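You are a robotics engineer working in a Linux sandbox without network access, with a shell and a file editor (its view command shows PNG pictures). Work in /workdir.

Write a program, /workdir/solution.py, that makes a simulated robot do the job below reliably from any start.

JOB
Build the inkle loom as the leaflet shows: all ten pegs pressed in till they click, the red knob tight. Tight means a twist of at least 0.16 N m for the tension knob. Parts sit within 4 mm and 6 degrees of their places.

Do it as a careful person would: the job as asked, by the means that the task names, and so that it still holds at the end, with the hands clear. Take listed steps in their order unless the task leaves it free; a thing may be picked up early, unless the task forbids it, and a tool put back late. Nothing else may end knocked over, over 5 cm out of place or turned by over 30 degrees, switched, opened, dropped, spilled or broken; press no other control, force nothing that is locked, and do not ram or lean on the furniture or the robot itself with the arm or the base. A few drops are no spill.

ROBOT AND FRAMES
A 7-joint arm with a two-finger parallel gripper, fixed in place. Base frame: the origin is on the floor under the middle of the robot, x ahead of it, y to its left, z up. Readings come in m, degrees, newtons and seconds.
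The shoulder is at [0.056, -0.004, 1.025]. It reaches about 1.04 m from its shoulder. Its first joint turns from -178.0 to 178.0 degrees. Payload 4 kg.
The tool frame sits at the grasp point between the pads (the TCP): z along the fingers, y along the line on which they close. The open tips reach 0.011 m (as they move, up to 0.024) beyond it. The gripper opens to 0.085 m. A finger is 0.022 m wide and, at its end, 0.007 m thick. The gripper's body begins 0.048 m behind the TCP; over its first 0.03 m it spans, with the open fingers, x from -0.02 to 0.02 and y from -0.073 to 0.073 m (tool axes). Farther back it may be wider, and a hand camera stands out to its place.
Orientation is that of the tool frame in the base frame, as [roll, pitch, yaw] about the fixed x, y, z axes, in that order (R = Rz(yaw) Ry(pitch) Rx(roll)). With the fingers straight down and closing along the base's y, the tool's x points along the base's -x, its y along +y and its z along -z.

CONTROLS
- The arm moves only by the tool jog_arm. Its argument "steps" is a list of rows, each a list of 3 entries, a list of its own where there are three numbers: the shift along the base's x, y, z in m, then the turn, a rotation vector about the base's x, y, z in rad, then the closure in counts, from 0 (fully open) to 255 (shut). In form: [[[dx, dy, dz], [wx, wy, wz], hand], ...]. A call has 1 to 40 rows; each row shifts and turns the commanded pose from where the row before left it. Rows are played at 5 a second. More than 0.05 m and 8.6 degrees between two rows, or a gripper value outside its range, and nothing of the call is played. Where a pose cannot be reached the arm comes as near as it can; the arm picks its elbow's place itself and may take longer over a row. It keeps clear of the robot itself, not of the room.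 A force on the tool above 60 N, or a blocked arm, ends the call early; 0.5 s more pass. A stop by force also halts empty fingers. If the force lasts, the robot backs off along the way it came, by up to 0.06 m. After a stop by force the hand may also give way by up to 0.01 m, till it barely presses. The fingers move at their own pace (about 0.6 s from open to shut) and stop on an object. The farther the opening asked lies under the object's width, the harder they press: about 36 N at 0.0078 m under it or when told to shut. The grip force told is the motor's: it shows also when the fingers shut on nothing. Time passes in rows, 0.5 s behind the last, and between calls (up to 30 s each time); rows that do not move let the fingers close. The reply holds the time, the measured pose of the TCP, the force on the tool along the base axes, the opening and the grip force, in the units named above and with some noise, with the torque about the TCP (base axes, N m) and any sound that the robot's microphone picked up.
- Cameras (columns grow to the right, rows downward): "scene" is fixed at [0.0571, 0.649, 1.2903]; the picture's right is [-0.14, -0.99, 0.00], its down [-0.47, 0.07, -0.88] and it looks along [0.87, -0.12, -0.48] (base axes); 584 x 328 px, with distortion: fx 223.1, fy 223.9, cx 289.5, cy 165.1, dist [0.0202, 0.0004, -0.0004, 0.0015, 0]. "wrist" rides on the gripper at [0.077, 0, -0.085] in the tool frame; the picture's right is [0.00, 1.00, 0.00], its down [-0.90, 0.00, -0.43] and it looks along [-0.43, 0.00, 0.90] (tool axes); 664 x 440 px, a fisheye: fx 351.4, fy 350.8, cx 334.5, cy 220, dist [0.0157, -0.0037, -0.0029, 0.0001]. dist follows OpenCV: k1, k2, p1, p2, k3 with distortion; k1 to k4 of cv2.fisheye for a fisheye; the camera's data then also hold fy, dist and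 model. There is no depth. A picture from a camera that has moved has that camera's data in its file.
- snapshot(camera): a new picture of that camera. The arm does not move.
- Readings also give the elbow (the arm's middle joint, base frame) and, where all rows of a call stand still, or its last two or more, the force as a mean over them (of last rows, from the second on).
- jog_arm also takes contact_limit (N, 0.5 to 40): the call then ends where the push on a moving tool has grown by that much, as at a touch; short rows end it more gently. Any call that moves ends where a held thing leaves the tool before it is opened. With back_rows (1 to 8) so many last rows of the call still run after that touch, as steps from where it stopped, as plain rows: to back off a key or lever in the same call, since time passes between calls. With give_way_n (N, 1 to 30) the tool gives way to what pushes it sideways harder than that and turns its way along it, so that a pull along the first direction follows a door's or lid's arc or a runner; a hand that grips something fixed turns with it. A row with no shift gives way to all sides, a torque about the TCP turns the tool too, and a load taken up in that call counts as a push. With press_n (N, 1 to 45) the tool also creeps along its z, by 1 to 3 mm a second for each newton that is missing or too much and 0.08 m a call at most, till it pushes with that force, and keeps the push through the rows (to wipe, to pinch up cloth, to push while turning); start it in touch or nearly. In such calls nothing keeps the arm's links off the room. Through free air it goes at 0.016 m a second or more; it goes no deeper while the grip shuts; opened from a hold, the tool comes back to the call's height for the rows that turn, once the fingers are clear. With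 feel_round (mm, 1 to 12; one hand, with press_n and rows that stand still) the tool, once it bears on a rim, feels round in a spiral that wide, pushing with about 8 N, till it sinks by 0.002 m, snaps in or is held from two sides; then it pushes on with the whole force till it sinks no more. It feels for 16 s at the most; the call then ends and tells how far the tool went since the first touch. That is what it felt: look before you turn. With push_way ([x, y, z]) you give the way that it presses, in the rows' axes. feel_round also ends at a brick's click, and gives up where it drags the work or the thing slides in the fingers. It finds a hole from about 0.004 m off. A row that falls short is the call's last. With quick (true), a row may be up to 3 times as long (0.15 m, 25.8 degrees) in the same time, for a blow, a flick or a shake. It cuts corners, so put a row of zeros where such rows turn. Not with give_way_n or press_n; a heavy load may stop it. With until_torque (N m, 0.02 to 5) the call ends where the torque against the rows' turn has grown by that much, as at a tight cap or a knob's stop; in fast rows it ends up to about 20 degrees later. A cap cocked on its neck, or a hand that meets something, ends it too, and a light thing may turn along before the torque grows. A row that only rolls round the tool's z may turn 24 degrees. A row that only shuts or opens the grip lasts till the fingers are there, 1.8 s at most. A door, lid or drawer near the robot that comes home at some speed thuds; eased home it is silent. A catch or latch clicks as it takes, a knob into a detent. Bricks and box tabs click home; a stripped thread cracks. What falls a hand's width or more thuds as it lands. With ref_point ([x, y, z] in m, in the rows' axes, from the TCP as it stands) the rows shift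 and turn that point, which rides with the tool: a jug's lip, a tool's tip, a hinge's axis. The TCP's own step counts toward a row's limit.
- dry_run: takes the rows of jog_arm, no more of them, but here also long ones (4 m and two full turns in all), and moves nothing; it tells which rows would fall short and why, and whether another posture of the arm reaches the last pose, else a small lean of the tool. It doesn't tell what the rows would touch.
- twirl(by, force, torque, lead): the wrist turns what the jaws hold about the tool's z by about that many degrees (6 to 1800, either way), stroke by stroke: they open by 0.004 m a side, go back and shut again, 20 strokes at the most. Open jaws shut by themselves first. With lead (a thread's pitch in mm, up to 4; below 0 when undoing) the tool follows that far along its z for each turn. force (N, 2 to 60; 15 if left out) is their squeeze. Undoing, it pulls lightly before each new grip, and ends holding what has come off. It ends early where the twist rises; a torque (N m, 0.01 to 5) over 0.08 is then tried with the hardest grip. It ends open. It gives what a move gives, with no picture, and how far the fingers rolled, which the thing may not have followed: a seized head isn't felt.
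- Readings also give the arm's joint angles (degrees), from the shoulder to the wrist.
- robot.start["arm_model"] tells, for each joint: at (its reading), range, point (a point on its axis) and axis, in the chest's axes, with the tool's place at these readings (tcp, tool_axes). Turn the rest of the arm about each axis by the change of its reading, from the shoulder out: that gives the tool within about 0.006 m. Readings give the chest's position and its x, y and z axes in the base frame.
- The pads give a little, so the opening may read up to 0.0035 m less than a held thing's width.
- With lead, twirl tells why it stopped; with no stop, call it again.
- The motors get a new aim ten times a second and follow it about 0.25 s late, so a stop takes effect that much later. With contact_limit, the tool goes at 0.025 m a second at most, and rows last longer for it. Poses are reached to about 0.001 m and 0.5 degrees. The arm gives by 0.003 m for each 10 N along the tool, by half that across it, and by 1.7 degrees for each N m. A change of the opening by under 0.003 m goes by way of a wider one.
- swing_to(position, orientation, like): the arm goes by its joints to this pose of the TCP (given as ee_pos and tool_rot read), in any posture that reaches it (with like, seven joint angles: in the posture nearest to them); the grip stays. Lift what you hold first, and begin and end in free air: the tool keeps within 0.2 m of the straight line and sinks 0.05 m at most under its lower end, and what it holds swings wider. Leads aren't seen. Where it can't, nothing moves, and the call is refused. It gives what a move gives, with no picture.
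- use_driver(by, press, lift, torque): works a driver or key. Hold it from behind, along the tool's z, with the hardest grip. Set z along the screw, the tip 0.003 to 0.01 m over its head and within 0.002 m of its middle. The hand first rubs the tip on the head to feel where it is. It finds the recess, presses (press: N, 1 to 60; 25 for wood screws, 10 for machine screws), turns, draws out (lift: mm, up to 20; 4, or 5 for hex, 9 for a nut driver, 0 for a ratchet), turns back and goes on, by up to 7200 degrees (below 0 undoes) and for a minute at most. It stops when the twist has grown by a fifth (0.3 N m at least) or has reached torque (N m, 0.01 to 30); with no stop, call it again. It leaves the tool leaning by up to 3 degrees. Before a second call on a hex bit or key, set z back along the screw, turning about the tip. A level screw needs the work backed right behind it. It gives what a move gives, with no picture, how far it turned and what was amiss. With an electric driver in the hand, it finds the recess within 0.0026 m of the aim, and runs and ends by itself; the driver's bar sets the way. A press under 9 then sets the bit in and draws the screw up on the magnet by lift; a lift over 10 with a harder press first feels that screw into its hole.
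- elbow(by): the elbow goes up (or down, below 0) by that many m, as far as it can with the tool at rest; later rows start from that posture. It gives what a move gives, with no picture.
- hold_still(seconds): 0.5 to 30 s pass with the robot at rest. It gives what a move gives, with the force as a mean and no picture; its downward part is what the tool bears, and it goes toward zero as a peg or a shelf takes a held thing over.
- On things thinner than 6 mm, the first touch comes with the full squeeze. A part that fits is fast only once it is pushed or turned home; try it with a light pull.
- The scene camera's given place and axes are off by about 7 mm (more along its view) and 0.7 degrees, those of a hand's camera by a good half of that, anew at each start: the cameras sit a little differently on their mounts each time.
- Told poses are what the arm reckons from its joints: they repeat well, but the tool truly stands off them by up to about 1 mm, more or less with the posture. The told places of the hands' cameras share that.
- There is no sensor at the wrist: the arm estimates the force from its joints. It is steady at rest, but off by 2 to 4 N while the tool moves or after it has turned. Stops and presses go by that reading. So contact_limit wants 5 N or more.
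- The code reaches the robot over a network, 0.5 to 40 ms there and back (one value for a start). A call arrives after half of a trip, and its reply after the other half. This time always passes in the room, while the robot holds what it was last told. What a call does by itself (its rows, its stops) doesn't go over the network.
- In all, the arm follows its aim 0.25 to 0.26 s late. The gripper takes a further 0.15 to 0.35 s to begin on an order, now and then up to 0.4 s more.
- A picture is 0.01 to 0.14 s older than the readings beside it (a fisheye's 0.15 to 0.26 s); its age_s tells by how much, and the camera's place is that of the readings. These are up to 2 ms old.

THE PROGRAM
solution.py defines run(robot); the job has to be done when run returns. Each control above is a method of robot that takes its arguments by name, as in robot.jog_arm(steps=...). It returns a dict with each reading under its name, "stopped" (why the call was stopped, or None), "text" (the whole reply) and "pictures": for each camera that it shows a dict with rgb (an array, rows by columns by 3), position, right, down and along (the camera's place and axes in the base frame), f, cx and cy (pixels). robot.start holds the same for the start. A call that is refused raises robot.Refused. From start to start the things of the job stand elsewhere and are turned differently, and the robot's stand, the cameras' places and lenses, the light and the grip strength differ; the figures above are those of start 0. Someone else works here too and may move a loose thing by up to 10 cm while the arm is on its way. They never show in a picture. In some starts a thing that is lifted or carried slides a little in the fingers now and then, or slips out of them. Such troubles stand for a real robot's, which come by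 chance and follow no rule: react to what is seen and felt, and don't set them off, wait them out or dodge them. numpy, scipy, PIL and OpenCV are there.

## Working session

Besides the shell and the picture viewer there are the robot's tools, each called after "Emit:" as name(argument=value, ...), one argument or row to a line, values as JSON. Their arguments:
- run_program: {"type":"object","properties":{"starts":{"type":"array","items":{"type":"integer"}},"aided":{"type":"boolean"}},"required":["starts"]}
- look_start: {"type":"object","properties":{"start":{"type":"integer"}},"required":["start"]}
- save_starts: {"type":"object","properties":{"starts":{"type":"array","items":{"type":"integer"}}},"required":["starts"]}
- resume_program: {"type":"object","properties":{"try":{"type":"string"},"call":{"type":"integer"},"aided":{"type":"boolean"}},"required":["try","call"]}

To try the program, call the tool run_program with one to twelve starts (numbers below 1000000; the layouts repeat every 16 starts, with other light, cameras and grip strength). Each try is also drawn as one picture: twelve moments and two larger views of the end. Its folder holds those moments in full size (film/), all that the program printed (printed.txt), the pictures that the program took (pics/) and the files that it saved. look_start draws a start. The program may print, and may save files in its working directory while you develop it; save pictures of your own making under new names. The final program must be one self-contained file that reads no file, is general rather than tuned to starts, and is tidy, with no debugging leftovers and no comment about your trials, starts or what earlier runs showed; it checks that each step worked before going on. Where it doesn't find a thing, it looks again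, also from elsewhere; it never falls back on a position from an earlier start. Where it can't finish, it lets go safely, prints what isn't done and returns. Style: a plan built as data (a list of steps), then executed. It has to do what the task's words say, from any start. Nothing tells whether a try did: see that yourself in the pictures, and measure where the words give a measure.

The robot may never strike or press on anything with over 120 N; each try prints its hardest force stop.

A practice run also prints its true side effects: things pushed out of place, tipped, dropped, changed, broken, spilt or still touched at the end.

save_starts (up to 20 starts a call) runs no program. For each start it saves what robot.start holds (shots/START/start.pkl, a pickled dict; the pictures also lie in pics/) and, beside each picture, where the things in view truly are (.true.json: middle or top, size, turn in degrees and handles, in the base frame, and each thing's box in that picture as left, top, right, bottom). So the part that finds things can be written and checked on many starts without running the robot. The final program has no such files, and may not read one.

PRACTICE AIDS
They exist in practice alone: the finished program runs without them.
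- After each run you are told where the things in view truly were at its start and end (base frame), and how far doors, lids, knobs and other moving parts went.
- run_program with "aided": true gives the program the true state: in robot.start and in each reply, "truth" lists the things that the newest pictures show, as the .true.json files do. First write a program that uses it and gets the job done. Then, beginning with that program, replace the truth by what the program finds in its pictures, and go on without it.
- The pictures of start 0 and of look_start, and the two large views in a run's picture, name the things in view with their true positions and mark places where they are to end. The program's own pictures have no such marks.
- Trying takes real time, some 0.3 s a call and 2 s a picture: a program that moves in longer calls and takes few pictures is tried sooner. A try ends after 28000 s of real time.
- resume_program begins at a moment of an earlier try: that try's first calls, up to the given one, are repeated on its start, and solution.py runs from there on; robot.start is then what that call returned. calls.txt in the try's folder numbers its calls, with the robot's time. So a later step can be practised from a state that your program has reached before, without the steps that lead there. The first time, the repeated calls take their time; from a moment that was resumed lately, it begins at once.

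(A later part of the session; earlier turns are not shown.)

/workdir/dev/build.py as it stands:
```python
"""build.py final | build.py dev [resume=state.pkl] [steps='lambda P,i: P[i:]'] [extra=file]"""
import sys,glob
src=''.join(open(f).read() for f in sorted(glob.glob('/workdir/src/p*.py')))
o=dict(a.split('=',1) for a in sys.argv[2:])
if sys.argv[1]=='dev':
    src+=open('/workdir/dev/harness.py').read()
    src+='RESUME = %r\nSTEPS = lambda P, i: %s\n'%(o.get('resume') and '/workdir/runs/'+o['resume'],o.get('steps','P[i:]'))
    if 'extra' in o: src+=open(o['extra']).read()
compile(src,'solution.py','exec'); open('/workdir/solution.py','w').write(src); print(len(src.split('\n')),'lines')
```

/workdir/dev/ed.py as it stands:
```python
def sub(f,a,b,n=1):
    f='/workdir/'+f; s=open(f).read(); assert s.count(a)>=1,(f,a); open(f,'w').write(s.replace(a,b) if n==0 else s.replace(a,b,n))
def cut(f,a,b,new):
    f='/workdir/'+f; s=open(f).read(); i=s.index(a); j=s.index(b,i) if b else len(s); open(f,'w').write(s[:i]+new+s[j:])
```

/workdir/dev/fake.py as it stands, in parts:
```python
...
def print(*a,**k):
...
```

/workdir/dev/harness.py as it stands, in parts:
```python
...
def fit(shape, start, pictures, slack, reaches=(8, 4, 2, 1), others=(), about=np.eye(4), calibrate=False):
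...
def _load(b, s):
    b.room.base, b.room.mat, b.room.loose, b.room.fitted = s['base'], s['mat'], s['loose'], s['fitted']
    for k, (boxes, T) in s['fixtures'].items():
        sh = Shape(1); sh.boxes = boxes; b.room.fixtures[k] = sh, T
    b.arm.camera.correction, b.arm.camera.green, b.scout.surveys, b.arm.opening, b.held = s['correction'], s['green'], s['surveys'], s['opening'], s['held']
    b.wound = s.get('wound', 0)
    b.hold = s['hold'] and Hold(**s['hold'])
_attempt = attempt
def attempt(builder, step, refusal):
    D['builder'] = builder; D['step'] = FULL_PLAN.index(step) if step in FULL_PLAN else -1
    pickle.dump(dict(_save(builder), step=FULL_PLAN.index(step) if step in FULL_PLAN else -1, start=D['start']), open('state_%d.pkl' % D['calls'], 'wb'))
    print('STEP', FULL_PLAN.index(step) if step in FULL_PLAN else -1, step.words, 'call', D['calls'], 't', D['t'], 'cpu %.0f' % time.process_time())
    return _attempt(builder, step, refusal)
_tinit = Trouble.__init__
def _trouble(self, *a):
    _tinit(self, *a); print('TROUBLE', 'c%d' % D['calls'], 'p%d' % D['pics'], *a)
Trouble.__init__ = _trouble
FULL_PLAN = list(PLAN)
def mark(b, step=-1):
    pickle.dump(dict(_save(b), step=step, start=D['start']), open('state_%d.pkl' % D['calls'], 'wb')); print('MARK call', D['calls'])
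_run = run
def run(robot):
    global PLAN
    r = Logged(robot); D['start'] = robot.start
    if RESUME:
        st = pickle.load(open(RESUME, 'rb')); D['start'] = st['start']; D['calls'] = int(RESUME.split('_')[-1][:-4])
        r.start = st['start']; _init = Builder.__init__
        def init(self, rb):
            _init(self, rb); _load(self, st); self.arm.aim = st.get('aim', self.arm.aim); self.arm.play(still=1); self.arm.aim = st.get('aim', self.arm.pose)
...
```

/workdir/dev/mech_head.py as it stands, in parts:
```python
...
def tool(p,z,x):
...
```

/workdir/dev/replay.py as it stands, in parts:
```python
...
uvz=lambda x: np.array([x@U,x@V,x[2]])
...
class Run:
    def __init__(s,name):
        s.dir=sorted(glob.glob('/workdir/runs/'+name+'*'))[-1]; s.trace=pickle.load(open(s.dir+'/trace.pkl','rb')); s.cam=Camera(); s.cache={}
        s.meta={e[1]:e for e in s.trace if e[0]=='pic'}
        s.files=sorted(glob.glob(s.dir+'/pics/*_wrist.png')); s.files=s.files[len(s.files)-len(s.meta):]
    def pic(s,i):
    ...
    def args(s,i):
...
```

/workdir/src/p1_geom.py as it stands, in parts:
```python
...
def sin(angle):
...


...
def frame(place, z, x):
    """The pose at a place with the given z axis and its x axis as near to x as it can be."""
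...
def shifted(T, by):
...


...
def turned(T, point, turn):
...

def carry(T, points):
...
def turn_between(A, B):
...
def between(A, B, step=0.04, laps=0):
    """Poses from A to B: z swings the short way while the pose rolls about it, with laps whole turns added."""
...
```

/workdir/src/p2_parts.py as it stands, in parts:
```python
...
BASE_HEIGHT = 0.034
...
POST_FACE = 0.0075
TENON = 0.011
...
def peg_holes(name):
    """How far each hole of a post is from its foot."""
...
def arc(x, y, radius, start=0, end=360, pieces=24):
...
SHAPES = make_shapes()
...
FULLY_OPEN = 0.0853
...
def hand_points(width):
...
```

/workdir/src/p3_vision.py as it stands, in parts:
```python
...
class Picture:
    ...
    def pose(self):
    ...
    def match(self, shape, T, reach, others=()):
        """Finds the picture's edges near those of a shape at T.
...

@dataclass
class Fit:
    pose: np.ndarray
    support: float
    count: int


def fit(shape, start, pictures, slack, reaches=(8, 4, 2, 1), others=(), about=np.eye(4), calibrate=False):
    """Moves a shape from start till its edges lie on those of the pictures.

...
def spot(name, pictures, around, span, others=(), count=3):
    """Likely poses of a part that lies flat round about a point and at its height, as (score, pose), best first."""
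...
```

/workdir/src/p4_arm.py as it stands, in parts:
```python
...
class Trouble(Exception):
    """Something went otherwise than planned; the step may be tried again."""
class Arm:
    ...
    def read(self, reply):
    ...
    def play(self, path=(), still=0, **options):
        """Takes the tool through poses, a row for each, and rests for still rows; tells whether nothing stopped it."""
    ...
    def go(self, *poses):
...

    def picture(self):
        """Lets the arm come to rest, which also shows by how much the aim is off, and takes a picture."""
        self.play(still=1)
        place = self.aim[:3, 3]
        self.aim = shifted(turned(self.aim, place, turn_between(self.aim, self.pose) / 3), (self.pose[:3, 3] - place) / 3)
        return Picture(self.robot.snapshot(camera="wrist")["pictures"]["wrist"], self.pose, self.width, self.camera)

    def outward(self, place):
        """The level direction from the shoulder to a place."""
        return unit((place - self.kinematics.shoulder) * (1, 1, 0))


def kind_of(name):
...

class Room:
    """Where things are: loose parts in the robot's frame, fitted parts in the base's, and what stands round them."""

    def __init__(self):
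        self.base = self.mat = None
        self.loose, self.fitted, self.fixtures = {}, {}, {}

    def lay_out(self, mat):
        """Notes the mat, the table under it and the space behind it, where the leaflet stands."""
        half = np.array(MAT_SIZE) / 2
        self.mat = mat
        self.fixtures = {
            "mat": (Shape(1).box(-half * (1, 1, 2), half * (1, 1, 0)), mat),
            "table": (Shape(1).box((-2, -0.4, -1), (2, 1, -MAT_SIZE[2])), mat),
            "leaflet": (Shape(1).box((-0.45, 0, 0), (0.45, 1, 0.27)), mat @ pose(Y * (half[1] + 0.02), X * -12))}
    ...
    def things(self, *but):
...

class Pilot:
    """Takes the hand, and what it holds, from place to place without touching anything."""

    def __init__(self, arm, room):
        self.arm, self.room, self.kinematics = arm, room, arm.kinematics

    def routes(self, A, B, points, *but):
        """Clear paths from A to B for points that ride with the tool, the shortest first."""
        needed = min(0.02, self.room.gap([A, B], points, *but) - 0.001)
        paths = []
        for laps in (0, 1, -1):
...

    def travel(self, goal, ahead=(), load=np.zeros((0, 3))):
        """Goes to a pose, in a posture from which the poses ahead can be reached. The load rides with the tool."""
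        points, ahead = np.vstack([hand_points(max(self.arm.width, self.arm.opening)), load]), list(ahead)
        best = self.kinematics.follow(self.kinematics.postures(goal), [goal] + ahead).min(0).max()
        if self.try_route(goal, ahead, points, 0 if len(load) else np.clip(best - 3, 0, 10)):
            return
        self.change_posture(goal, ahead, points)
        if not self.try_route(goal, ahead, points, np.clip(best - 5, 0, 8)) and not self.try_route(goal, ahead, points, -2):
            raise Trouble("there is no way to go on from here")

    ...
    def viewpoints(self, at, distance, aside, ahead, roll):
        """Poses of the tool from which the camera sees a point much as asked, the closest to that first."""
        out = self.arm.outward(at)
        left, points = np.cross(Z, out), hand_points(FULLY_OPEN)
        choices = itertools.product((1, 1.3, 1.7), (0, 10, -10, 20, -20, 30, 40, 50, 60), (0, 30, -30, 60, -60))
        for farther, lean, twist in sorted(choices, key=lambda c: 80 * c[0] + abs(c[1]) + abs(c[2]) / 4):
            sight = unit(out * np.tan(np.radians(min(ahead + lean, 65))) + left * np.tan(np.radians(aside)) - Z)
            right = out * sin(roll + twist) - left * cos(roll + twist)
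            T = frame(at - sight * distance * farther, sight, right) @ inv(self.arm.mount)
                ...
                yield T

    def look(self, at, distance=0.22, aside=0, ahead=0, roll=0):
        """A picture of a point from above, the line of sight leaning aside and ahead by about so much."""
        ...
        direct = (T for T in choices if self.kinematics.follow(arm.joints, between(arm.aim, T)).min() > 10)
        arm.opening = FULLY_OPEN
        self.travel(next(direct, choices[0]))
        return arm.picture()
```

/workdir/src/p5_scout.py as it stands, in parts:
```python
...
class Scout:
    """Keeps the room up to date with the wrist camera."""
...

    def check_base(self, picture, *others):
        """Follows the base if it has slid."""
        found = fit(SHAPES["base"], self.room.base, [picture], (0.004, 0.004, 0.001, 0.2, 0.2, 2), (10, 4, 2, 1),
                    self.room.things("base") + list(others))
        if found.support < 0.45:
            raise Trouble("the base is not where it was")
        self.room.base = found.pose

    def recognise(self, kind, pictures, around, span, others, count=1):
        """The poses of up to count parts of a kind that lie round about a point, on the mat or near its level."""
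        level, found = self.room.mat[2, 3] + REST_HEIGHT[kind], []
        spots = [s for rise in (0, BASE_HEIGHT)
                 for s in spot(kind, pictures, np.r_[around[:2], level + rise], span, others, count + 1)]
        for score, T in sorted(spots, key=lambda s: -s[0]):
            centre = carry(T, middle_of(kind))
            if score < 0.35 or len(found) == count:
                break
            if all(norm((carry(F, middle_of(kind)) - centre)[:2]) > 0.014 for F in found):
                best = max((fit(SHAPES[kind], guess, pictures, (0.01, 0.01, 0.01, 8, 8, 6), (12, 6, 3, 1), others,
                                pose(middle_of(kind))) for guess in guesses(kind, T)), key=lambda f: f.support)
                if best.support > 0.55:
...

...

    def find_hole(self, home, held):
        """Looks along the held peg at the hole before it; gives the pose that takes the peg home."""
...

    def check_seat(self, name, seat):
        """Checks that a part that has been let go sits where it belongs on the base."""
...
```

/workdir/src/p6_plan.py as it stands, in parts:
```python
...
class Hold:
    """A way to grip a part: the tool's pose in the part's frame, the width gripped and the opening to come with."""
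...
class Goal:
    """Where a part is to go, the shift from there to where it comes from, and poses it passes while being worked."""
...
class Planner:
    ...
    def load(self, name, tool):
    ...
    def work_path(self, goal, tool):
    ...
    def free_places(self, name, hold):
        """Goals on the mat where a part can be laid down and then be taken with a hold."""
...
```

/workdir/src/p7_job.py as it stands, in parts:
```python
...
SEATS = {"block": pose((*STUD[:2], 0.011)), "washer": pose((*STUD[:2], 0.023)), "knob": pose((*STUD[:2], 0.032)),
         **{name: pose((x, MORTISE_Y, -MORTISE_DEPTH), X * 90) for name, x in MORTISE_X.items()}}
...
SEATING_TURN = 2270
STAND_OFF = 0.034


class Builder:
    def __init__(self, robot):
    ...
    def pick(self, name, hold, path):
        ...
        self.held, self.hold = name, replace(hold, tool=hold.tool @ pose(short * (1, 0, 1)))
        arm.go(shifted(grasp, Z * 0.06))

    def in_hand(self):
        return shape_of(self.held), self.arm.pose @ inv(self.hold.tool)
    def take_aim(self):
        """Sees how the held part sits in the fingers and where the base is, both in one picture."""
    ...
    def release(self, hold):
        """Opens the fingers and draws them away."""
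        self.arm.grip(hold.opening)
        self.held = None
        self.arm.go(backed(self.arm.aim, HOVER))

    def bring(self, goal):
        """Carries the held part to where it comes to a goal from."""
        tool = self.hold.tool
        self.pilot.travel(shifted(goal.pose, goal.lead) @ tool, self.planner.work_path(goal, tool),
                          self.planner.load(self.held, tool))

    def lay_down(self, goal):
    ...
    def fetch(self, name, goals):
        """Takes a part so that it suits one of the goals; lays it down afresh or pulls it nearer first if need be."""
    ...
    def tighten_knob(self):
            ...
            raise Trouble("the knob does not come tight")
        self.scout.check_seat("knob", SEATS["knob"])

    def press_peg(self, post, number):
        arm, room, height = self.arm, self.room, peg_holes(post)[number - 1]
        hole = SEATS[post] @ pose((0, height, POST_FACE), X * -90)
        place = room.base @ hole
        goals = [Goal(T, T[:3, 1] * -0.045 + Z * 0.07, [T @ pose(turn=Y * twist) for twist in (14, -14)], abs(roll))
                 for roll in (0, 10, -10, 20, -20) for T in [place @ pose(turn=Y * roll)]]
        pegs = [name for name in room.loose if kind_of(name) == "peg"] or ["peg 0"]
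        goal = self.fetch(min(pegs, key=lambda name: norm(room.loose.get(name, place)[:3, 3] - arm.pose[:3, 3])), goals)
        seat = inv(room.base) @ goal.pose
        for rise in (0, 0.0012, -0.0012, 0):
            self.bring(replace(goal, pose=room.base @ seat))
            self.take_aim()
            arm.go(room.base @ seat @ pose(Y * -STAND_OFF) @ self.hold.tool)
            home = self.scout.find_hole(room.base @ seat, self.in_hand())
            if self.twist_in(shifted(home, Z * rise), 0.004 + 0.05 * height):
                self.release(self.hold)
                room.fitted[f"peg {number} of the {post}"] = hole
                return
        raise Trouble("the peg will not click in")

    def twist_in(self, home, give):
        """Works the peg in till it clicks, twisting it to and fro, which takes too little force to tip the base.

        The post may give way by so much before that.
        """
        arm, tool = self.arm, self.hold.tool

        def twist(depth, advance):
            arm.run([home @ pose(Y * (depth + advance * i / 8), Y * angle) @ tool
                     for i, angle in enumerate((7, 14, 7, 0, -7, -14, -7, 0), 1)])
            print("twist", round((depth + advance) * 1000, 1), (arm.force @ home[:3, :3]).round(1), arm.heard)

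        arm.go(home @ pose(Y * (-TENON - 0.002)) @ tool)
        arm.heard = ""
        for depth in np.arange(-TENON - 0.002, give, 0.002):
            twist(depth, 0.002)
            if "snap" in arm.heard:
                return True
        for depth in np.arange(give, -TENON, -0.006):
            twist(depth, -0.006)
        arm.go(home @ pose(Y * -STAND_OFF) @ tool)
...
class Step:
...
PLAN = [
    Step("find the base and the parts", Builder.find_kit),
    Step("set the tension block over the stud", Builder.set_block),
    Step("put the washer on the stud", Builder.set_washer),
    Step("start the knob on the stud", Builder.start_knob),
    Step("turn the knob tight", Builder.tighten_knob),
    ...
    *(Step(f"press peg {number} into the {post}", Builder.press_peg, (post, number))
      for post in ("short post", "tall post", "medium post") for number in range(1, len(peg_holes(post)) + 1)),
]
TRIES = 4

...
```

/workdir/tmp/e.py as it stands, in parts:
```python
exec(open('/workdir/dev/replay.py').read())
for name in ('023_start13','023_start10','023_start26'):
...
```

```bash
cd /workdir; cp -r src tmp/src_bak_025; python3 - <<'EOF'
exec(open('dev/ed.py').read())
sub('dev/replay.py',"s.files=sorted(glob.glob(s.dir+'/pics/*_wrist.png'))","s.files=sorted(glob.glob(s.dir+'/pics/*_wrist.png'),key=lambda f:int(os.path.basename(f).split('_')[0]))")
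# ---- arm
cut('src/p4_arm.py','    def picture(self):','    def outward(','''    def trim(self):
        """Takes out the drift between the aim and the pose that the arm has come to rest at, a third at a time."""
        place, off = self.aim[:3, 3], self.pose[:3, 3] - self.aim[:3, 3]
        self.aim = shifted(turned(self.aim, place, turn_between(self.aim, self.pose) / 3), off / 3)

    def picture(self):
        self.play(still=1)
        self.trim()
        return Picture(self.robot.snapshot(camera="wrist")["pictures"]["wrist"], self.pose, self.width, self.camera)

''')
sub('src/p4_arm.py','''    """Takes the hand, and what it holds, from place to place without touching anything."""
''','''    """Takes the hand from place to place without touching anything; load is what it holds, as points of the tool."""
''')
sub('src/p4_arm.py','''        self.arm, self.room, self.kinematics = arm, room, arm.kinematics

    def routes''','''        self.arm, self.room, self.kinematics = arm, room, arm.kinematics
        self.load = NO_LOAD

    def routes''')
sub('src/p4_arm.py','''class Pilot:''','''NO_LOAD = np.zeros((0, 3))


class Pilot:''')
sub('src/p4_arm.py','''    def travel(self, goal, ahead=(), load=np.zeros((0, 3))):
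        """Goes to a pose, in a posture from which the poses ahead can be reached. The load rides with the tool."""
        points, ahead = np.vstack([hand_points(max(self.arm.width, self.arm.opening)), load]), list(ahead)''','''    def travel(self, goal, ahead=()):
        """Goes to a pose, in a posture from which the poses ahead can be reached."""
        points, ahead = np.vstack([hand_points(max(self.arm.width, self.arm.opening)), self.load]), list(ahead)''')
sub('src/p4_arm.py','0 if len(load) else','0 if len(self.load) else')
sub('src/p4_arm.py','left, points = np.cross(Z, out), hand_points(FULLY_OPEN)','left, points = np.cross(Z, out), np.vstack([hand_points(FULLY_OPEN), self.load])')
sub('src/p4_arm.py','''        arm.opening = FULLY_OPEN
        self.travel(next''','''        if not len(self.load):
            arm.opening = FULLY_OPEN
        self.travel(next''')
# ---- scout
cut('src/p5_scout.py','    def check_base(self','    def recognise(','''    def check_base(self, picture, *others):
        """Follows the base if it has slid, or has been moved within the picture."""
        room, level = self.room, self.room.mat[2, 3] + BASE_HEIGHT

        def refit(start):
            start = frame(np.r_[start[:2, 3], level], Z, start[:3, 0] * np.sign(start[:3, 0] @ room.base[:3, 0]))
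            hiding = replace(room, base=start).things("base") + list(others)
            return fit(SHAPES["base"], start, [picture], (0.004, 0.004, 0.0007, 0.15, 0.15, 2), (10, 4, 2, 1), hiding)

        found = refit(room.base)
        if found.support < 0.75:
            starts = [room.base @ pose((x, y, 0), Z * turn)
                      for x in (-0.005, 0.005) for y in (0, 0.007, 0.014) for turn in (-6, -2, 2, 6)]
            starts += [T for _, T in spot("base", [picture], np.r_[room.base[:2, 3], level], 0.35, count=1)]
            found = max([found, *map(refit, starts)], key=lambda f: f.support * np.sqrt(f.count))
        if found.support < 0.55:
            raise Trouble("the base is not where it was")
        room.base = found.pose

''')
sub('src/p4_arm.py','''class Room:
    """Where things are: loose parts in the robot's frame, fitted parts in the base's, and what stands round them."""

    def __init__(self):
        self.base = self.mat = None
        self.loose, self.fitted, self.fixtures = {}, {}, {}
''','''@dataclass
class Room:
    """Where things are: loose parts in the robot's frame, fitted parts in the base's, and what stands round them."""
    base: np.ndarray = None
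    mat: np.ndarray = None
    loose: dict = field(default_factory=dict)
    fitted: dict = field(default_factory=dict)
    fixtures: dict = field(default_factory=dict)
''')
EOF
cat > tmp/f.py <<'EOF'
exec(open('/workdir/dev/replay.py').read())
import time
rng=np.random.default_rng(0)
for name in ('023_start13','023_start10','023_start26'):
    R=Run(name); print(name)
    st=pickle.load(open(sorted(glob.glob(R.dir+'/state_*.pkl'),key=lambda f:int(f.split('_')[-1][:-4]))[-1],'rb'))
    ids=[i for i,e in enumerate(R.trace) if e[0]=='fit' and e[1]=='check_base']
    for i in ids[::2] if name!='023_start13' else ids:
        a=R.args(i); res=R.trace[i][-2]; n=len([1 for s,T in a['others']]) 
        sc=Scout.__new__(Scout); out=[]
        for k in range(2):
            start=a['start'] if k==0 else turned(shifted(res,-res[:3,1]*rng.uniform(0.006,0.016)+res[:3,0]*rng.uniform(-.004,.004)),res[:3,3],Z*rng.uniform(-7,7))
            sc.room=Room(start,st['mat']); t0=time.time()
            try: sc.check_base(a['pictures'][0],*a['others']); out.append('%s %.1f t%.1f'%((uvz(sc.room.base[:3,3]-res[:3,3])*1000).round(1),turn_between(res,sc.room.base)[2],time.time()-t0))
            except Trouble: out.append('FAIL')
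        print(i,'%.2f'%R.trace[i][-1],' | '.join(out))
EOF
python3 tmp/f.py
```

```text
023_start13
95 1.00 [-0.  -0.2  0.2] -0.0 t0.0 | [-0.  -0.3  0.2] -0.0 t0.9
97 0.88 [ 0.  -0.3  0.2] -0.0 t0.0 | [ 0.1 -0.2  0.2] 0.0 t1.1
123 0.98 [-0.  -0.2  0.2] -0.0 t0.0 | [-0.  -0.2  0.2] -0.0 t1.0
125 0.84 [-0.  -0.1  0.1] -0.0 t0.0 | [-0.  -0.1  0.1] -0.1 t1.1
151 0.97 [ 0.  -0.1  0.1] -0.0 t0.0 | [-0.1 -0.1  0. ] -0.0 t1.0
153 0.82 [-0. -0.  0.] -0.0 t0.0 | [ 0.  -0.1  0.1] -0.0 t0.0
165 0.94 [ 0.1 -0.3  0.5] 0.0 t0.0 | [ 0.2 -0.2  0.4] 0.0 t1.0
170 0.36 [ 0.2  8.9 -0. ] -4.0 t1.0 | [0.3 8.7 0.1] -3.9 t0.9
183 0.36 [-0.2  8.6  0.3] -4.1 t1.0 | [-0.3  8.4  0.4] -4.1 t1.0
196 0.35 [-0.4  8.3  0.3] -4.0 t1.0 | [-0.5  8.1  0.5] -3.9 t0.9
209 0.38 [-0.8  8.5  0.3] -4.0 t1.0 | [-0.8  8.3  0.4] -3.9 t1.0
023_start10
83 0.97 [-0.  -0.1  0.1] 0.0 t0.0 | [-0.  -0.3  0.2] -0.0 t0.0
111 0.99 [ 0.  -0.3  0.3] 0.0 t0.0 | [ 0.  -0.3  0.3] 0.0 t1.0
146 0.98 [ 0.1 -0.3  0.2] 0.0 t0.0 | [ 0.1 -0.4  0.4] -0.0 t0.0
160 0.88 [ 0.3 -0.9  1.2] -0.0 t0.0 | [ 0.3 -1.1  1.4] 0.0 t0.0
178 0.92 [ 0.1 -0.4  0.5] 0.1 t0.0 | [ 0.  -0.4  0.5] 0.1 t1.1
204 0.99 [ 0.1 -0.3  0.5] 0.1 t0.0 | [ 0.2 -0.2  0.4] 0.1 t1.1
230 0.99 [-0.5 -0.6  1.3] 0.0 t0.0 | [-0.5 -0.6  1.3] 0.0 t1.1
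240 0.99 [ 0.3 -0.3  0.6] 0.1 t0.0 | [-4.9 -0.   0.6] 0.1 t0.0
258 0.99 [ 0.2 -0.2  0.6] 0.1 t0.0 | [ 0.1 -0.3  0.7] 0.1 t1.2
268 0.99 [ 0.3 -0.2  0.6] 0.1 t0.0 | [ 0.2 -0.3  0.6] 0.1 t1.4
288 0.99 [ 0.3 -0.2  0.6] 0.1 t0.0 | [ 0.3 -0.2  0.6] 0.1 t1.3
298 1.00 [ 0.3 -0.3  0.7] 0.1 t0.0 | [ 0.4 -0.4  0.8] 0.1 t0.0
318 1.00 [ 0.3 -0.3  0.8] 0.1 t0.0 | [ 0.3 -0.4  0.8] 0.1 t1.3
328 0.98 [ 0.3 -0.4  0.8] 0.1 t0.0 | [ 0.4 -0.5  0.9] 0.1 t0.0
358 0.98 [ 0.4 -0.4  0.9] 0.1 t0.0 | [ 0.3 -0.4  0.9] 0.1 t1.4
368 0.98 [ 0.5 -0.4  0.9] 0.1 t0.0 | [ 0.5 -0.4  0.9] 0.1 t1.3
023_start26
83 0.99 [-0.  -0.1  0.1] -0.0 t0.0 | [-0.  -0.1  0.1] -0.0 t1.3
111 0.99 [-0.1 -0.3  0.2] -0.1 t0.0 | [-0.1 -0.2  0.2] -0.1 t1.2
146 0.99 [-0.1 -0.1  0. ] -0.1 t0.0 | [-0.1 -0.2  0.2] -0.2 t1.3
160 0.93 [ 0.  -0.3  0.6] -0.1 t0.0 | [ 0.  -0.5  0.7] -0.0 t1.3
186 0.97 [-0.3 -0.3  0.5] -0.0 t0.0 | [-0.1 -0.3  0.5] 0.0 t1.4
212 0.98 [-0.8 -0.5  0.9] 0.0 t0.0 | [-0.8 -0.5  0.8] 0.0 t1.3
238 0.99 [ 0.1 -0.2  0.6] 0.0 t0.0 | [ 0.1 -0.3  0.6] 0.0 t1.4
248 0.99 [ 0.  -0.2  0.6] 0.0 t0.0 | [ 0.  -0.3  0.6] -0.0 t1.5
268 0.98 [ 0.1 -0.2  0.5] 0.0 t0.0 | [ 0.2 -0.3  0.6] 0.0 t1.4
278 1.00 [ 0.1 -0.2  0.5] 0.0 t0.0 | [ 0.1 -0.3  0.6] 0.0 t0.0
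298 1.00 [ 0.2 -0.2  0.5] 0.0 t0.0 | [ 0.2 -0.2  0.5] 0.0 t1.4
308 0.99 [ 0.2 -0.2  0.6] 0.0 t0.0 | [ 0.2 -0.2  0.6] 0.0 t1.3
```

```bash
cd /workdir; for r in runs/02[23]_*; do echo $r; grep -h 'find_base base' $r/log.txt | cut -c1-170; grep -h 'check_hold peg' $r/log.txt | head -7 | sed 's/.*err/err/' | cut -c1-24 | tr '\n' ' '; echo;  grep -h 'confirm peg' $r/log.txt | awk 'NR%2==0' | head -7 | sed 's/.*err/err/' | cut -c1-24 | tr '\n' ' '; echo; grep -h 'find_hole' $r/log.txt | head -8 | sed 's/.*moved//' | cut -c1-18 | tr '\n' ' '; echo; done
```

```text
runs/022_start13
  fit#7 find_base base [2, 3, 4, 5, 6] sup 0.94 n2675 moved [-0.3 -6.   6.2] [-0.  -0.  -0.1] at [298.8 644.1 783.9] yaw -44.95
err [ 0.1 -0.5 -0.2] yaw err [-0.1 -0.7  0.3] yaw err [-0.6 -1.4  1. ] yaw err [-0.1 -0.4  1. ] yaw err [-0.1 -1.2  1.9] yaw err [ 0.3 -1.1  1.6] yaw err [ 0.4 -2.3  2. ] yaw 
err [ 0.2 -0.9 -1.1] yaw err [-0.5 -2.2 -1.4] yaw err [-0.9  0.3  0.6] yaw err [-0.8 -0.5  0.6] yaw 

runs/022_start16
  fit#7 find_base base [2, 3, 4, 5, 6] sup 0.98 n2679 moved [4.9 0.6 3.4] [ 0.  -0.  -0.2] at [350.3 645.8 783.5] yaw -44.79



runs/022_start26
  fit#7 find_base base [2, 3, 4, 5, 6] sup 0.97 n2726 moved [ 0.6 -2.3  6.2] [-0.  -0.   0.3] at [250.  745.2 783.8] yaw -44.92
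err [-0.1  1.9 -0.4] yaw err [0.2 0.5 2.2] yaw -4 err [0.1 1.7 0.5] yaw -4 err [0.3 2.2 0.2] yaw -4 err [-0.4  1.6  0.9] yaw 
err [ 0.5  1.1 -0.5] yaw err [0.1 1.2 1.5] yaw -4 err [0.3 0.1 0.5] yaw 13 err [0.8 1.  0.4] yaw -4 

runs/023_start10
  fit#7 find_base base [2, 3, 4, 5, 6] sup 0.99 n2604 moved [-0.5 -4.1  5.7] [-0.  -0.   0.3] at [250.  745.  785.2] yaw -45.01
err [ 0.6 -0.1  0.8] yaw err [ 1.  -0.1  0.6] yaw err [ 1.4  0.1 -0.9] yaw err [ 1. -0. -1.] yaw -4 err [ 1.3 -0.5 -1. ] yaw err [ 0.6  0.7 -1.1] yaw err [ 0.7  0.1 -0.7] yaw 
err [ 1.  -0.6 -0.1] yaw err [ 1.1 -0.3 -0.6] yaw err [ 0.7  0.7 -0.5] yaw err [ 0.6  0.6 -0.6] yaw err [ 1.3  1.3 -1.5] yaw err [ 0.3  0.5 -0.9] yaw err [ 1.1  1.3 -1.2] yaw 
 [-0.4  0.7  0. ]   [-0.5  0.9  0. ]   [-0.3 -0.3  0. ]   [0.1 0.4 0. ] [-0  [-0.1  0.6  0. ]   [-0.4 -0.2  0. ]   [-0.4 -0.9 -0. ]   [-3.4 -0.6 -0. ]  
runs/023_start13
  fit#7 find_base base [2, 3, 4, 5, 6] sup 0.99 n2659 moved [ 0.1 -5.8  5.4] [-0.  -0.  -0.2] at [299.1 644.3 784.2] yaw -45.02
err [ 0.1  0.8 -0.3] yaw err [ 0.4  0.2 -1.3] yaw err [ 0.2  0.1 -1. ] yaw err [ 0.4 -0.1 -1. ] yaw err [-0.7 -0.  -1. ] yaw err [-0.2  0.4 -1.7] yaw err [ 0.5  0.6 -1.4] yaw 
err [-0.9  0.  -1.2] yaw err [-0.5 -0.5 -1.6] yaw err [ 0.1 -0.3 -1.8] yaw err [ 0.2 -0.7 -1.2] yaw 
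 [0.3 0.5 0. ] [-0 
runs/023_start26
  fit#7 find_base base [2, 3, 4, 5, 6] sup 1.00 n2608 moved [ 0.7 -2.1  6.3] [-0. -0. -0.] at [249.9 745.3 785. ] yaw -45.20
err [ 0.1  1.4 -0.7] yaw err [ 0.2  1.9 -1. ] yaw err [-0.2  0.5 -0.2] yaw err [-0.6  1.2 -1. ] yaw err [ 0.4  1.8 -1.1] yaw err [ 0.1  1.6 -1.2] yaw err [-0.4  2.2 -2.2] yaw 
err [ 0.2  1.2 -1. ] yaw err [-0.2  0.9 -1.4] yaw err [ 0.4  0.  -0.3] yaw err [ 0.9  0.9 -0.9] yaw err [ 0.3  0.3 -0.8] yaw err [ 0.5  0.4 -1. ] yaw err [ 0.9  0.3 -0.7] yaw 
 [0.2 0.4 0. ] [-0  [-0.4 -1.   0. ]   [-0.8 -1.4 -0. ]   [-0.   0.6  0. ]   [-0.4 -1.1 -0. ]   [ 0.7 -1.9 -0. ]   [-0.6 -2.  -0. ]   [ 0.2 -3.  -0. ]  
```

```bash
cd /workdir; python3 - <<'EOF'
exec(open('dev/ed.py').read())
f='src/p7_job.py'
sub(f,'STAND_OFF = 0.034\n','STAND_OFF = 0.034\nPOST_LEAN = 2\nWIGGLE = 0.0009\n')
sub(f,'''        arm.go(shifted(grasp, Z * 0.06))

    def in_hand''','''        self.pilot.load = self.planner.load(name, self.hold.tool)
        arm.go(shifted(grasp, Z * 0.06))

    def in_hand''')
sub(f,'''        self.held = None
        self.arm.go(backed''','''        self.held, self.pilot.load = None, NO_LOAD
        self.arm.go(backed''')
sub(f,'''        self.pilot.travel(shifted(goal.pose, goal.lead) @ tool, self.planner.work_path(goal, tool),
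                          self.planner.load(self.held, tool))''','''        self.pilot.travel(shifted(goal.pose, goal.lead) @ tool, self.planner.work_path(goal, tool))''')
sub(f,'''        self.scout.check_seat("knob", SEATS["knob"])
''','''        self.scout.check_seat("knob", SEATS["knob"])
        self.scout.check_seat("block", SEATS["block"])
''')
cut(f,'    def press_peg(self','@dataclass\nclass Step','''    def press_peg(self, post, number):
        """The post is loose in its mortise and leans back as it is pushed, so the peg is pointed down to match."""
        arm, room, height = self.arm, self.room, peg_holes(post)[number - 1]
        hole = SEATS[post] @ pose((0, height, POST_FACE), X * -90)
        place = room.base @ hole @ pose(turn=X * -POST_LEAN)
        goals = [Goal(T, room.base[:3, 1] * -0.045 + Z * 0.07, [T @ pose(turn=Y * way) for way in (15, -15)], abs(roll))
                 for roll in (0, 10, -10, 20, -20) for T in [place @ pose(turn=Y * roll)]]
        pegs = [name for name in room.loose if kind_of(name) == "peg"] or ["peg 0"]
        goal = self.fetch(min(pegs, key=lambda name: norm(room.loose.get(name, place)[:3, 3] - arm.pose[:3, 3])), goals)
        seat = inv(room.base) @ goal.pose
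        for rise in (0.0005, 0.0018, -0.0008):
            self.bring(replace(goal, pose=room.base @ seat))
            self.take_aim()
            arm.go(room.base @ shifted(seat, Y * -STAND_OFF) @ self.hold.tool)
            aside = self.scout.find_hole(hole, self.in_hand())
            if self.twist_in(shifted(seat, (aside, 0, rise)), height * sin(POST_LEAN)):
                self.release(self.hold)
                room.fitted[f"peg {number} of the {post}"] = hole
                return
        raise Trouble("the peg will not click in")

    def twist_in(self, seat, give):
        """Works the peg in, ever more slowly, till it clicks; the post may give way by so much before that.

        Pushed straight it would tip the base; twisted and wiggled it creeps in under a light push.
        """
        arm, base, tool = self.arm, self.room.base, self.hold.tool
        inward = give + 0.007 - np.geomspace(1.5 * give + TENON + 0.009, 0.0008, 32)
        depths = np.r_[inward, np.linspace(inward[-1], inward[0], 10)[1:]]
        arm.go(base @ shifted(seat, Y * depths[0]) @ tool)
        arm.heard = ""
        for start, end in zip(depths, depths[1:]):
            shifts = np.c_[arc(0, 0, WIGGLE, pieces=8), np.linspace(start, end, 9)[1:]][:, (0, 2, 1)]
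            path = [base @ shifted(seat, shift) @ pose(turn=Y * 7.5 * twist) @ tool
                    for shift, twist in zip(shifts, (1, 2, 1, 0, -1, -2, -1, 0))]
            arm.play(between(arm.aim, path[0]) + path[1:])
            arm.trim()
            print("twist", round((end - give) * 1000, 1), (arm.force @ base[:3, :3]).round(1), arm.heard)
            if "snap" in arm.heard:
                return True
        arm.go(base @ shifted(seat, Y * -STAND_OFF) @ tool)
        return False

    def stand_clear(self):
        self.pilot.look(self.room.base[:3, 3], 0.42)

    def recover(self):
        """After trouble: sees where the base is now, and lays down whatever the hand still holds."""
        arm, room, name = self.arm, self.room, self.held
        if name and abs(arm.width - self.hold.width) > 0.006:
            room.loose[name] = shifted(self.in_hand()[1], Z * (room.mat[2, 3] - arm.pose[2, 3]))
            self.release(self.hold)
        if self.scout.surveys:
            picture = self.pilot.look(room.base[:3, 3], 0.38)
            self.scout.check_base(picture, *[self.in_hand()] if self.held else [])
        if self.held:
            here, goals = self.in_hand()[1], self.planner.free_places(name, self.hold)
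            if not goals:
                raise Trouble(f"there is no room to lay the {kind_of(name)} down")
            self.lay_down(min(goals, key=lambda goal: goal.cost + norm(turn_between(here, goal.pose)) / 5))


''')
sub(f,'''range(1, len(peg_holes(post)) + 1)),
''','''range(1, len(peg_holes(post)) + 1)),
    Step("take the hand clear", Builder.stand_clear),
''')
cut(f,'def attempt(',None,'''def attempt(builder, step, refusal):
    """Does a step, trying again after trouble; tells whether it is done."""
    for again in range(TRIES):
        try:
            if again:
                builder.recover()
            step.action(builder, *step.arguments)
            return True
        except (Trouble, refusal) as trouble:
            print(f"{step.words}: {trouble}")
    with suppress(Trouble, refusal):
        builder.recover()
    return False


def run(robot):
    builder = Builder(robot)
    left = list(itertools.dropwhile(lambda step: attempt(builder, step, robot.Refused), PLAN))
    print("Not done: " + "; ".join(step.words for step in left) if left else "The loom is built.")
''')
cut('src/p5_scout.py','    def find_hole(self','    def check_seat(','''    def find_hole(self, hole, held):
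        """Looks along the held peg at a hole; tells how far along the base it is from its place."""
        start = self.room.base @ hole @ pose(turn=X * 90)
        slack = (0.003, 0.0001, 0.003, 0.1, 0.1, 0.1)
        found = fit(SHAPES["hole"], start, [self.arm.picture()], slack, (12, 6, 3, 1), [held])
        if found.support < 0.45 or found.count < 12:
            raise Trouble("the hole is not where it should be")
        return carry(inv(start), found.pose[:3, 3])[0]

''')
sub('dev/harness.py',"    b.hold = s['hold'] and Hold(**s['hold'])\n","    b.hold = s['hold'] and Hold(**s['hold'])\n    if b.held: b.pilot.load = b.planner.load(b.held, b.hold.tool)\n")
EOF
(timeout 550 python3 dev/fake.py 13 10 0 > tmp/f1.txt 2>&1 &  timeout 550 python3 dev/fake.py 3 8 11 > tmp/f2.txt 2>&1; wait); cat tmp/f1.txt tmp/f2.txt
```

```text
13 sim 763 [32, 25, 20, 23, 133, 61, 50, 51, 35, 35, 36, 36, 35, 33, 33, 39, 39, 39, 5] pics 118 swings 1 lays 3 drags 0 margin 6 cpu 15
10 sim 852 [29, 22, 19, 51, 193, 25, 51, 98, 33, 36, 34, 36, 35, 34, 33, 38, 39, 40, 5] pics 134 swings 1 lays 4 drags 1 margin 8 cpu 24
0 sim 863 [38, 25, 20, 48, 175, 60, 49, 73, 36, 34, 37, 36, 35, 33, 35, 39, 45, 39, 5] pics 133 swings 3 lays 5 drags 0 margin 8 cpu 26
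3 sim 756 [30, 22, 21, 24, 133, 48, 50, 51, 35, 34, 36, 36, 40, 32, 33, 39, 44, 42, 5] pics 118 swings 3 lays 3 drags 0 margin 7 cpu 16
8 sim 757 [32, 23, 21, 24, 133, 25, 27, 45, 36, 46, 36, 36, 40, 33, 39, 39, 44, 73, 5] pics 108 swings 6 lays 0 drags 1 margin 5 cpu 15
11 sim 827 [32, 27, 20, 25, 175, 59, 53, 58, 37, 35, 37, 36, 35, 33, 34, 46, 39, 40, 5] pics 125 swings 3 lays 3 drags 0 margin 10 cpu 16
```

```bash
cd /workdir; python3 dev/build.py dev
```

```text
1608 lines
```

Emit:
run_program(
  starts=[29,32,42],
  aided=true,
)

```text
start 29: the program ran to its end; ended at 1014 s after 709 calls; force stops 0; side effects: none; picture: runs/027_start29/film.png
truly, at the start (base frame, m): short post middle [0.754, -0.009, 0.758], turned -45.0 degrees; tall post middle [0.899, -0.069, 0.758], turned -45.0 degrees; medium post middle [0.82, -0.046, 0.758], turned -45.0 degrees; tension block middle [0.418, 0.193, 0.762], turned 27.0 degrees; brass washer middle [0.569, 0.131, 0.76], turned -45.0 degrees; warp peg middle [0.294, 0.421, 0.763], turned -45.0 degrees; warp peg middle [0.323, 0.392, 0.763], turned -45.0 degrees; warp peg middle [0.353, 0.362, 0.763], turned -45.0 degrees; warp peg middle [0.383, 0.332, 0.763], turned -45.0 degrees; warp peg middle [0.412, 0.302, 0.763], turned -45.0 degrees; warp peg middle [0.386, 0.513, 0.763], turned -45.0 degrees; warp peg middle [0.415, 0.483, 0.763], turned -45.0 degrees; warp peg middle [0.445, 0.454, 0.763], turned -45.0 degrees; warp peg middle [0.475, 0.424, 0.763], turned -45.0 degrees; warp peg middle [0.504, 0.394, 0.763], turned -45.0 degrees; tension knob middle [0.714, 0.055, 0.759], turned 28.0 degrees
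truly, at the end (base frame, m): short post middle [0.588, 0.354, 0.816], turned -46.0 degrees; tall post middle [0.647, 0.291, 0.876], turned -46.0 degrees; medium post middle [0.775, 0.159, 0.836], turned -46.0 degrees; tension block middle [0.695, 0.202, 0.796], turned -46.0 degrees; warp peg middle [0.747, 0.132, 0.894], turned -46.0 degrees; warp peg middle [0.748, 0.133, 0.813], turned -46.0 degrees; warp peg middle [0.618, 0.264, 0.933], turned -46.0 degrees; warp peg middle [0.62, 0.265, 0.853], turned -46.0 degrees; warp peg middle [0.561, 0.327, 0.814], turned -46.0 degrees; warp peg middle [0.748, 0.133, 0.853], turned -47.0 degrees; warp peg middle [0.617, 0.263, 0.973], turned -46.0 degrees; warp peg middle [0.619, 0.265, 0.893], turned -46.0 degrees; warp peg middle [0.62, 0.266, 0.813], turned -46.0 degrees; warp peg middle [0.56, 0.327, 0.854], turned -46.0 degrees; tension knob middle [0.714, 0.225, 0.817], turned -85.0 degrees; loom base middle [0.669, 0.243, 0.784], turned -46.0 degrees
TROUBLE c273 p56 the fingers did not get round the medium post
TROUBLE c469 p93 the fingers did not get round the peg
The loom is built.
END t 1013.9 calls 709 pics 130 cpu 50

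start 32: the program ran to its end; ended at 917 s after 668 calls; force stops 0; side effects: none; picture: runs/027_start32/film.png
truly, at the start (base frame, m): short post middle [0.765, -0.069, 0.758], turned -32.0 degrees; tall post middle [0.964, -0.174, 0.756], turned -98.0 degrees; medium post middle [0.855, -0.081, 0.758], turned -45.0 degrees; tension block middle [0.47, 0.158, 0.762], turned 76.0 degrees; brass washer middle [0.605, 0.096, 0.76], turned -45.0 degrees; warp peg middle [0.329, 0.386, 0.763], turned -45.0 degrees; warp peg middle [0.359, 0.356, 0.763], turned -45.0 degrees; warp peg middle [0.388, 0.326, 0.763], turned -45.0 degrees; warp peg middle [0.418, 0.297, 0.763], turned -45.0 degrees; warp peg middle [0.448, 0.267, 0.763], turned -45.0 degrees; warp peg middle [0.421, 0.478, 0.763], turned -45.0 degrees; warp peg middle [0.451, 0.448, 0.763], turned -45.0 degrees; warp peg middle [0.48, 0.418, 0.763], turned -45.0 degrees; warp peg middle [0.51, 0.389, 0.763], turned -45.0 degrees; warp peg middle [0.54, 0.359, 0.763], turned -45.0 degrees; tension knob middle [0.657, -0.062, 0.753], turned -57.0 degrees
truly, at the end (base frame, m): short post middle [0.633, 0.316, 0.816], turned -48.0 degrees; tall post middle [0.689, 0.252, 0.876], turned -48.0 degrees; medium post middle [0.815, 0.117, 0.836], turned -48.0 degrees; tension block middle [0.734, 0.161, 0.796], turned -48.0 degrees; warp peg middle [0.33, 0.386, 0.763], turned -45.0 degrees; warp peg middle [0.359, 0.356, 0.763], turned -45.0 degrees; warp peg middle [0.66, 0.226, 0.934], turned -48.0 degrees; warp peg middle [0.661, 0.228, 0.853], turned -48.0 degrees; warp peg middle [0.603, 0.289, 0.813], turned -48.0 degrees; warp peg middle [0.422, 0.478, 0.763],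 turned -45.0 degrees; warp peg middle [0.451, 0.448, 0.763], turned -45.0 degrees; warp peg middle [0.66, 0.227, 0.893], turned -49.0 degrees; warp peg middle [0.661, 0.228, 0.813], turned -48.0 degrees; warp peg middle [0.604, 0.29, 0.854], turned -48.0 degrees; tension knob middle [0.755, 0.183, 0.817], turned 173.0 degrees; loom base middle [0.709, 0.203, 0.784], turned -48.0 degrees
TROUBLE c638 p121 the peg lies where it cannot be taken
TROUBLE c647 p124 the peg lies where it cannot be taken
TROUBLE c656 p127 the peg lies where it cannot be taken
TROUBLE c665 p130 the peg lies where it cannot be taken
Not done: press peg 5 into the tall post; press peg 1 into the medium post; press peg 2 into the medium post; press peg 3 into the medium post; take the hand clear
END t 917.3 calls 668 pics 131 cpu 78

start 42: the program ran to its end; ended at 1102 s after 754 calls; force stops 0; side effects: none; picture: runs/027_start42/film.png
truly, at the start (base frame, m): short post middle [0.87, 0.122, 0.758], turned 105.0 degrees; tall post middle [1.007, -0.031, 0.755], turned -163.0 degrees; medium post middle [0.635, 0.171, 0.758], turned -41.0 degrees; tension block middle [0.527, 0.315, 0.762], turned -45.0 degrees; brass washer middle [0.604, 0.237, 0.76], turned -45.0 degrees; warp peg middle [0.329, 0.527, 0.763], turned -45.0 degrees; warp peg middle [0.359, 0.498, 0.763], turned -45.0 degrees; warp peg middle [0.388, 0.468, 0.763], turned -45.0 degrees; warp peg middle [0.418, 0.438, 0.763], turned -45.0 degrees; warp peg middle [0.448, 0.409, 0.763], turned -45.0 degrees; warp peg middle [0.421, 0.619, 0.763], turned -45.0 degrees; warp peg middle [0.451, 0.59, 0.763], turned -45.0 degrees; warp peg middle [0.48, 0.56, 0.763], turned -45.0 degrees;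 warp peg middle [0.51, 0.53, 0.763], turned -45.0 degrees; warp peg middle [0.54, 0.5, 0.763], turned -45.0 degrees; tension knob middle [0.412, 0.324, 0.753], turned 112.0 degrees
truly, at the end (base frame, m): short post middle [0.63, 0.458, 0.816], turned -48.0 degrees; tall post middle [0.686, 0.394, 0.876], turned -48.0 degrees; medium post middle [0.812, 0.26, 0.836], turned -48.0 degrees; tension block middle [0.73, 0.307, 0.796], turned -47.0 degrees; warp peg middle [0.33, 0.528, 0.763], turned -45.0 degrees; warp peg middle [0.359, 0.498, 0.763], turned -45.0 degrees; warp peg middle [0.656, 0.367, 0.934], turned -48.0 degrees; warp peg middle [0.658, 0.369, 0.854], turned -48.0 degrees; warp peg middle [0.601, 0.432, 0.814], turned -48.0 degrees; warp peg middle [0.422, 0.62, 0.763], turned -45.0 degrees; warp peg middle [0.656, 0.367, 0.974], turned -47.0 degrees; warp peg middle [0.657, 0.368, 0.894], turned -48.0 degrees; warp peg middle [0.659, 0.369, 0.814], turned -48.0 degrees; warp peg middle [0.601, 0.432, 0.854], turned -47.0 degrees; tension knob middle [0.752, 0.326, 0.817], turned 61.0 degrees; loom base middle [0.707, 0.346, 0.784], turned -48.0 degrees
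    REFUSED swing_to it found no way there; nothing moved
TROUBLE c724 p128 the peg lies where it cannot be taken
TROUBLE c733 p131 the peg lies where it cannot be taken
TROUBLE c742 p134 the peg lies where it cannot be taken
TROUBLE c751 p137 the peg lies where it cannot be taken
Not done: press peg 1 into the medium post; press peg 2 into the medium post; press peg 3 into the medium post; take the hand clear
END t 1101.8 calls 754 pics 138 cpu 79
```

```bash
cd /workdir; cat > tmp/tw.py <<'EOF'
import sys,re,glob
for name in sys.argv[1:]:
  for d in sorted(glob.glob('/workdir/runs/'+name+'*')):
    print('==',d[-12:]); cur=[]; out=[]
    for l in open(d+'/log.txt'):
        if l.startswith('twist'):
            m=re.match(r'twist (\S+) \[\s*(\S+)\s+(\S+)\s+(\S+)\s*\] ?(.*)',l); cur.append((float(m[1]),float(m[3]),m[5]))
        elif cur and not l.startswith('    c'):
            out.append('%d@%.1f%s'%(len(cur),cur[-1][0],'' if 'snap' in cur[-1][2] else ' FAIL')); cur=[]
        if l.startswith('STEP') and 'peg' in l: out.append('| %s%s'%(l.split()[7][0],l.split()[4]))
    print(' '.join(out))
    print('strokes',' '.join('%s/%s/%s'%tuple(l.split()[1:6:2]) for l in open(d+'/log.txt') if l.startswith('stroke')))
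    T=[(int(l.split()[1]),float(l.split()[-3])) for l in open(d+'/log.txt') if l.startswith('STEP')]
    print('times',[round(b[1]-a[1]) for a,b in zip(T,T[1:])])
EOF
python3 tmp/tw.py 027; grep -v '^    c' runs/027_start32/log.txt | grep -B14 -m1 'cannot be taken' | cut -c1-200;  grep -v '^    c' runs/027_start42/log.txt | grep -B8 -m1 'cannot be taken' | cut -c1-200
```

```text
== /027_start29
| s1 9@-1.7 | s2 10@-1.2 | t1 8@-2.6 | t2 10@-1.2 | t3 11@-0.8 | t4 12@-0.3 | t5 20@4.1 | m1 8@-2.6 | m2 9@-2.2 | m3 10@-1.7
strokes 408/0.7/0 728/0.2/0 1048/0.8/0 1369/0.2/0 1689/0.3/0 2009/0.7/0 2240/0.1/0 2255/0.2/0 2270/2.2/0 2284/8.5/1 2298/6.9/0 2305/0.9/0 2318/13.5/1 2331/12.6/2
times [40, 52, 24, 29, 162, 62, 94, 65, 39, 42, 40, 63, 48, 48, 67, 42, 44, 47]
== /027_start32
| s1 10@-0.8 | s2 12@0.4 | t1 9@-1.7 | t2 11@-0.4 | t3 11@-0.8 | t4 14@1.2 | t5
strokes 248/0.5/0 408/0.7/0 568/0.3/0 728/0.0/0 888/1.0/0 1048/0.7/0 1208/0.4/0 1368/0.6/0 1527/0.4/0 1687/0.9/0 1847/0.2/0 2007/0.5/0 2167/0.2/0 2240/1.4/0 2254/0.7/0 2268/0.2/0 2282/3.3/0 2296/13.6/1 2310/13.9/2
times [40, 38, 30, 77, 201, 54, 56, 93, 40, 46, 40, 45, 45, 50]
== /027_start42
| s1 9@-1.7 | s2 10@-1.2 | t1 9@-1.7 | t2 10@-1.2 | t3 9@-2.8 | t4 11@-1.1 | t5 40@-24.3 FAIL 17@2.8 | m1
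strokes 216/1.9/0 344/2.7/0 472/0.6/0 600/0.0/0 727/1.2/0 855/2.7/0 983/0.1/0 1111/0.4/0 1240/0.8/0 1368/3.3/0 1495/0.4/0 1623/0.6/0 1751/1.3/0 1879/3.6/0 2007/1.2/0 2136/0.5/0 2240/0.5/0 2255/0.4/0 2269/0.3/0 2283/12.8/1 2298/13.8/2
times [37, 46, 33, 94, 219, 27, 56, 123, 38, 43, 39, 45, 42, 43, 147]
twist -7.6 [-2.  -1.5  1.1] 
twist -6.0 [-1.8 -0.4  0.5] 
twist -4.5 [-1.8 -1.2  1. ] 
twist -3.3 [-2.  -2.5  1.2] 
twist -2.2 [-2.  -2.2  1. ] 
twist -1.1 [-2.9 -2.3  2.7] 
twist -0.3 [-1.4 -1.3  1.2] 
twist 0.5 [-3.8 -3.6  2. ] 
twist 1.2 [-1.8 -3.1  2.7] snap
STEP 14 press peg 5 into the tall post call 632 t 854.8 cpu 63
    pic 120 off [0.4 0.1 0. ] 0.32
    pic 121 off [ 0.2  0.4 -0.3] 0.16
  recognise#476 peg [120, 121] 1 of 1 cpu 0.3
       [-354.5  -26.2  -22.2]  err [ 0.5  0.3 -0.3] yaw -45.0/-45 tilt 0.0/90
TROUBLE c638 p121 the peg lies where it cannot be taken
twist 1.7 [-0.4 -1.4  0.6] 
twist 2.3 [-0.4 -1.9 -1.4] 
twist 2.8 [-0.1 -1.6  0.2] snap
STEP 15 press peg 1 into the medium post call 718 t 1032.8 cpu 65
    pic 127 off [ 0.6  0.5 -1.4] 0.20
    pic 128 off [ 0.7  0.3 -0.5] 0.19
  recognise#512 peg [127, 128] 1 of 1 cpu 0.3
       [-348.7 -151.2  -22.3]  err [ 0.9  0.1 -0.4] yaw -44.7/-45 tilt 0.0/90
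TROUBLE c724 p128 the peg lies where it cannot be taken
```

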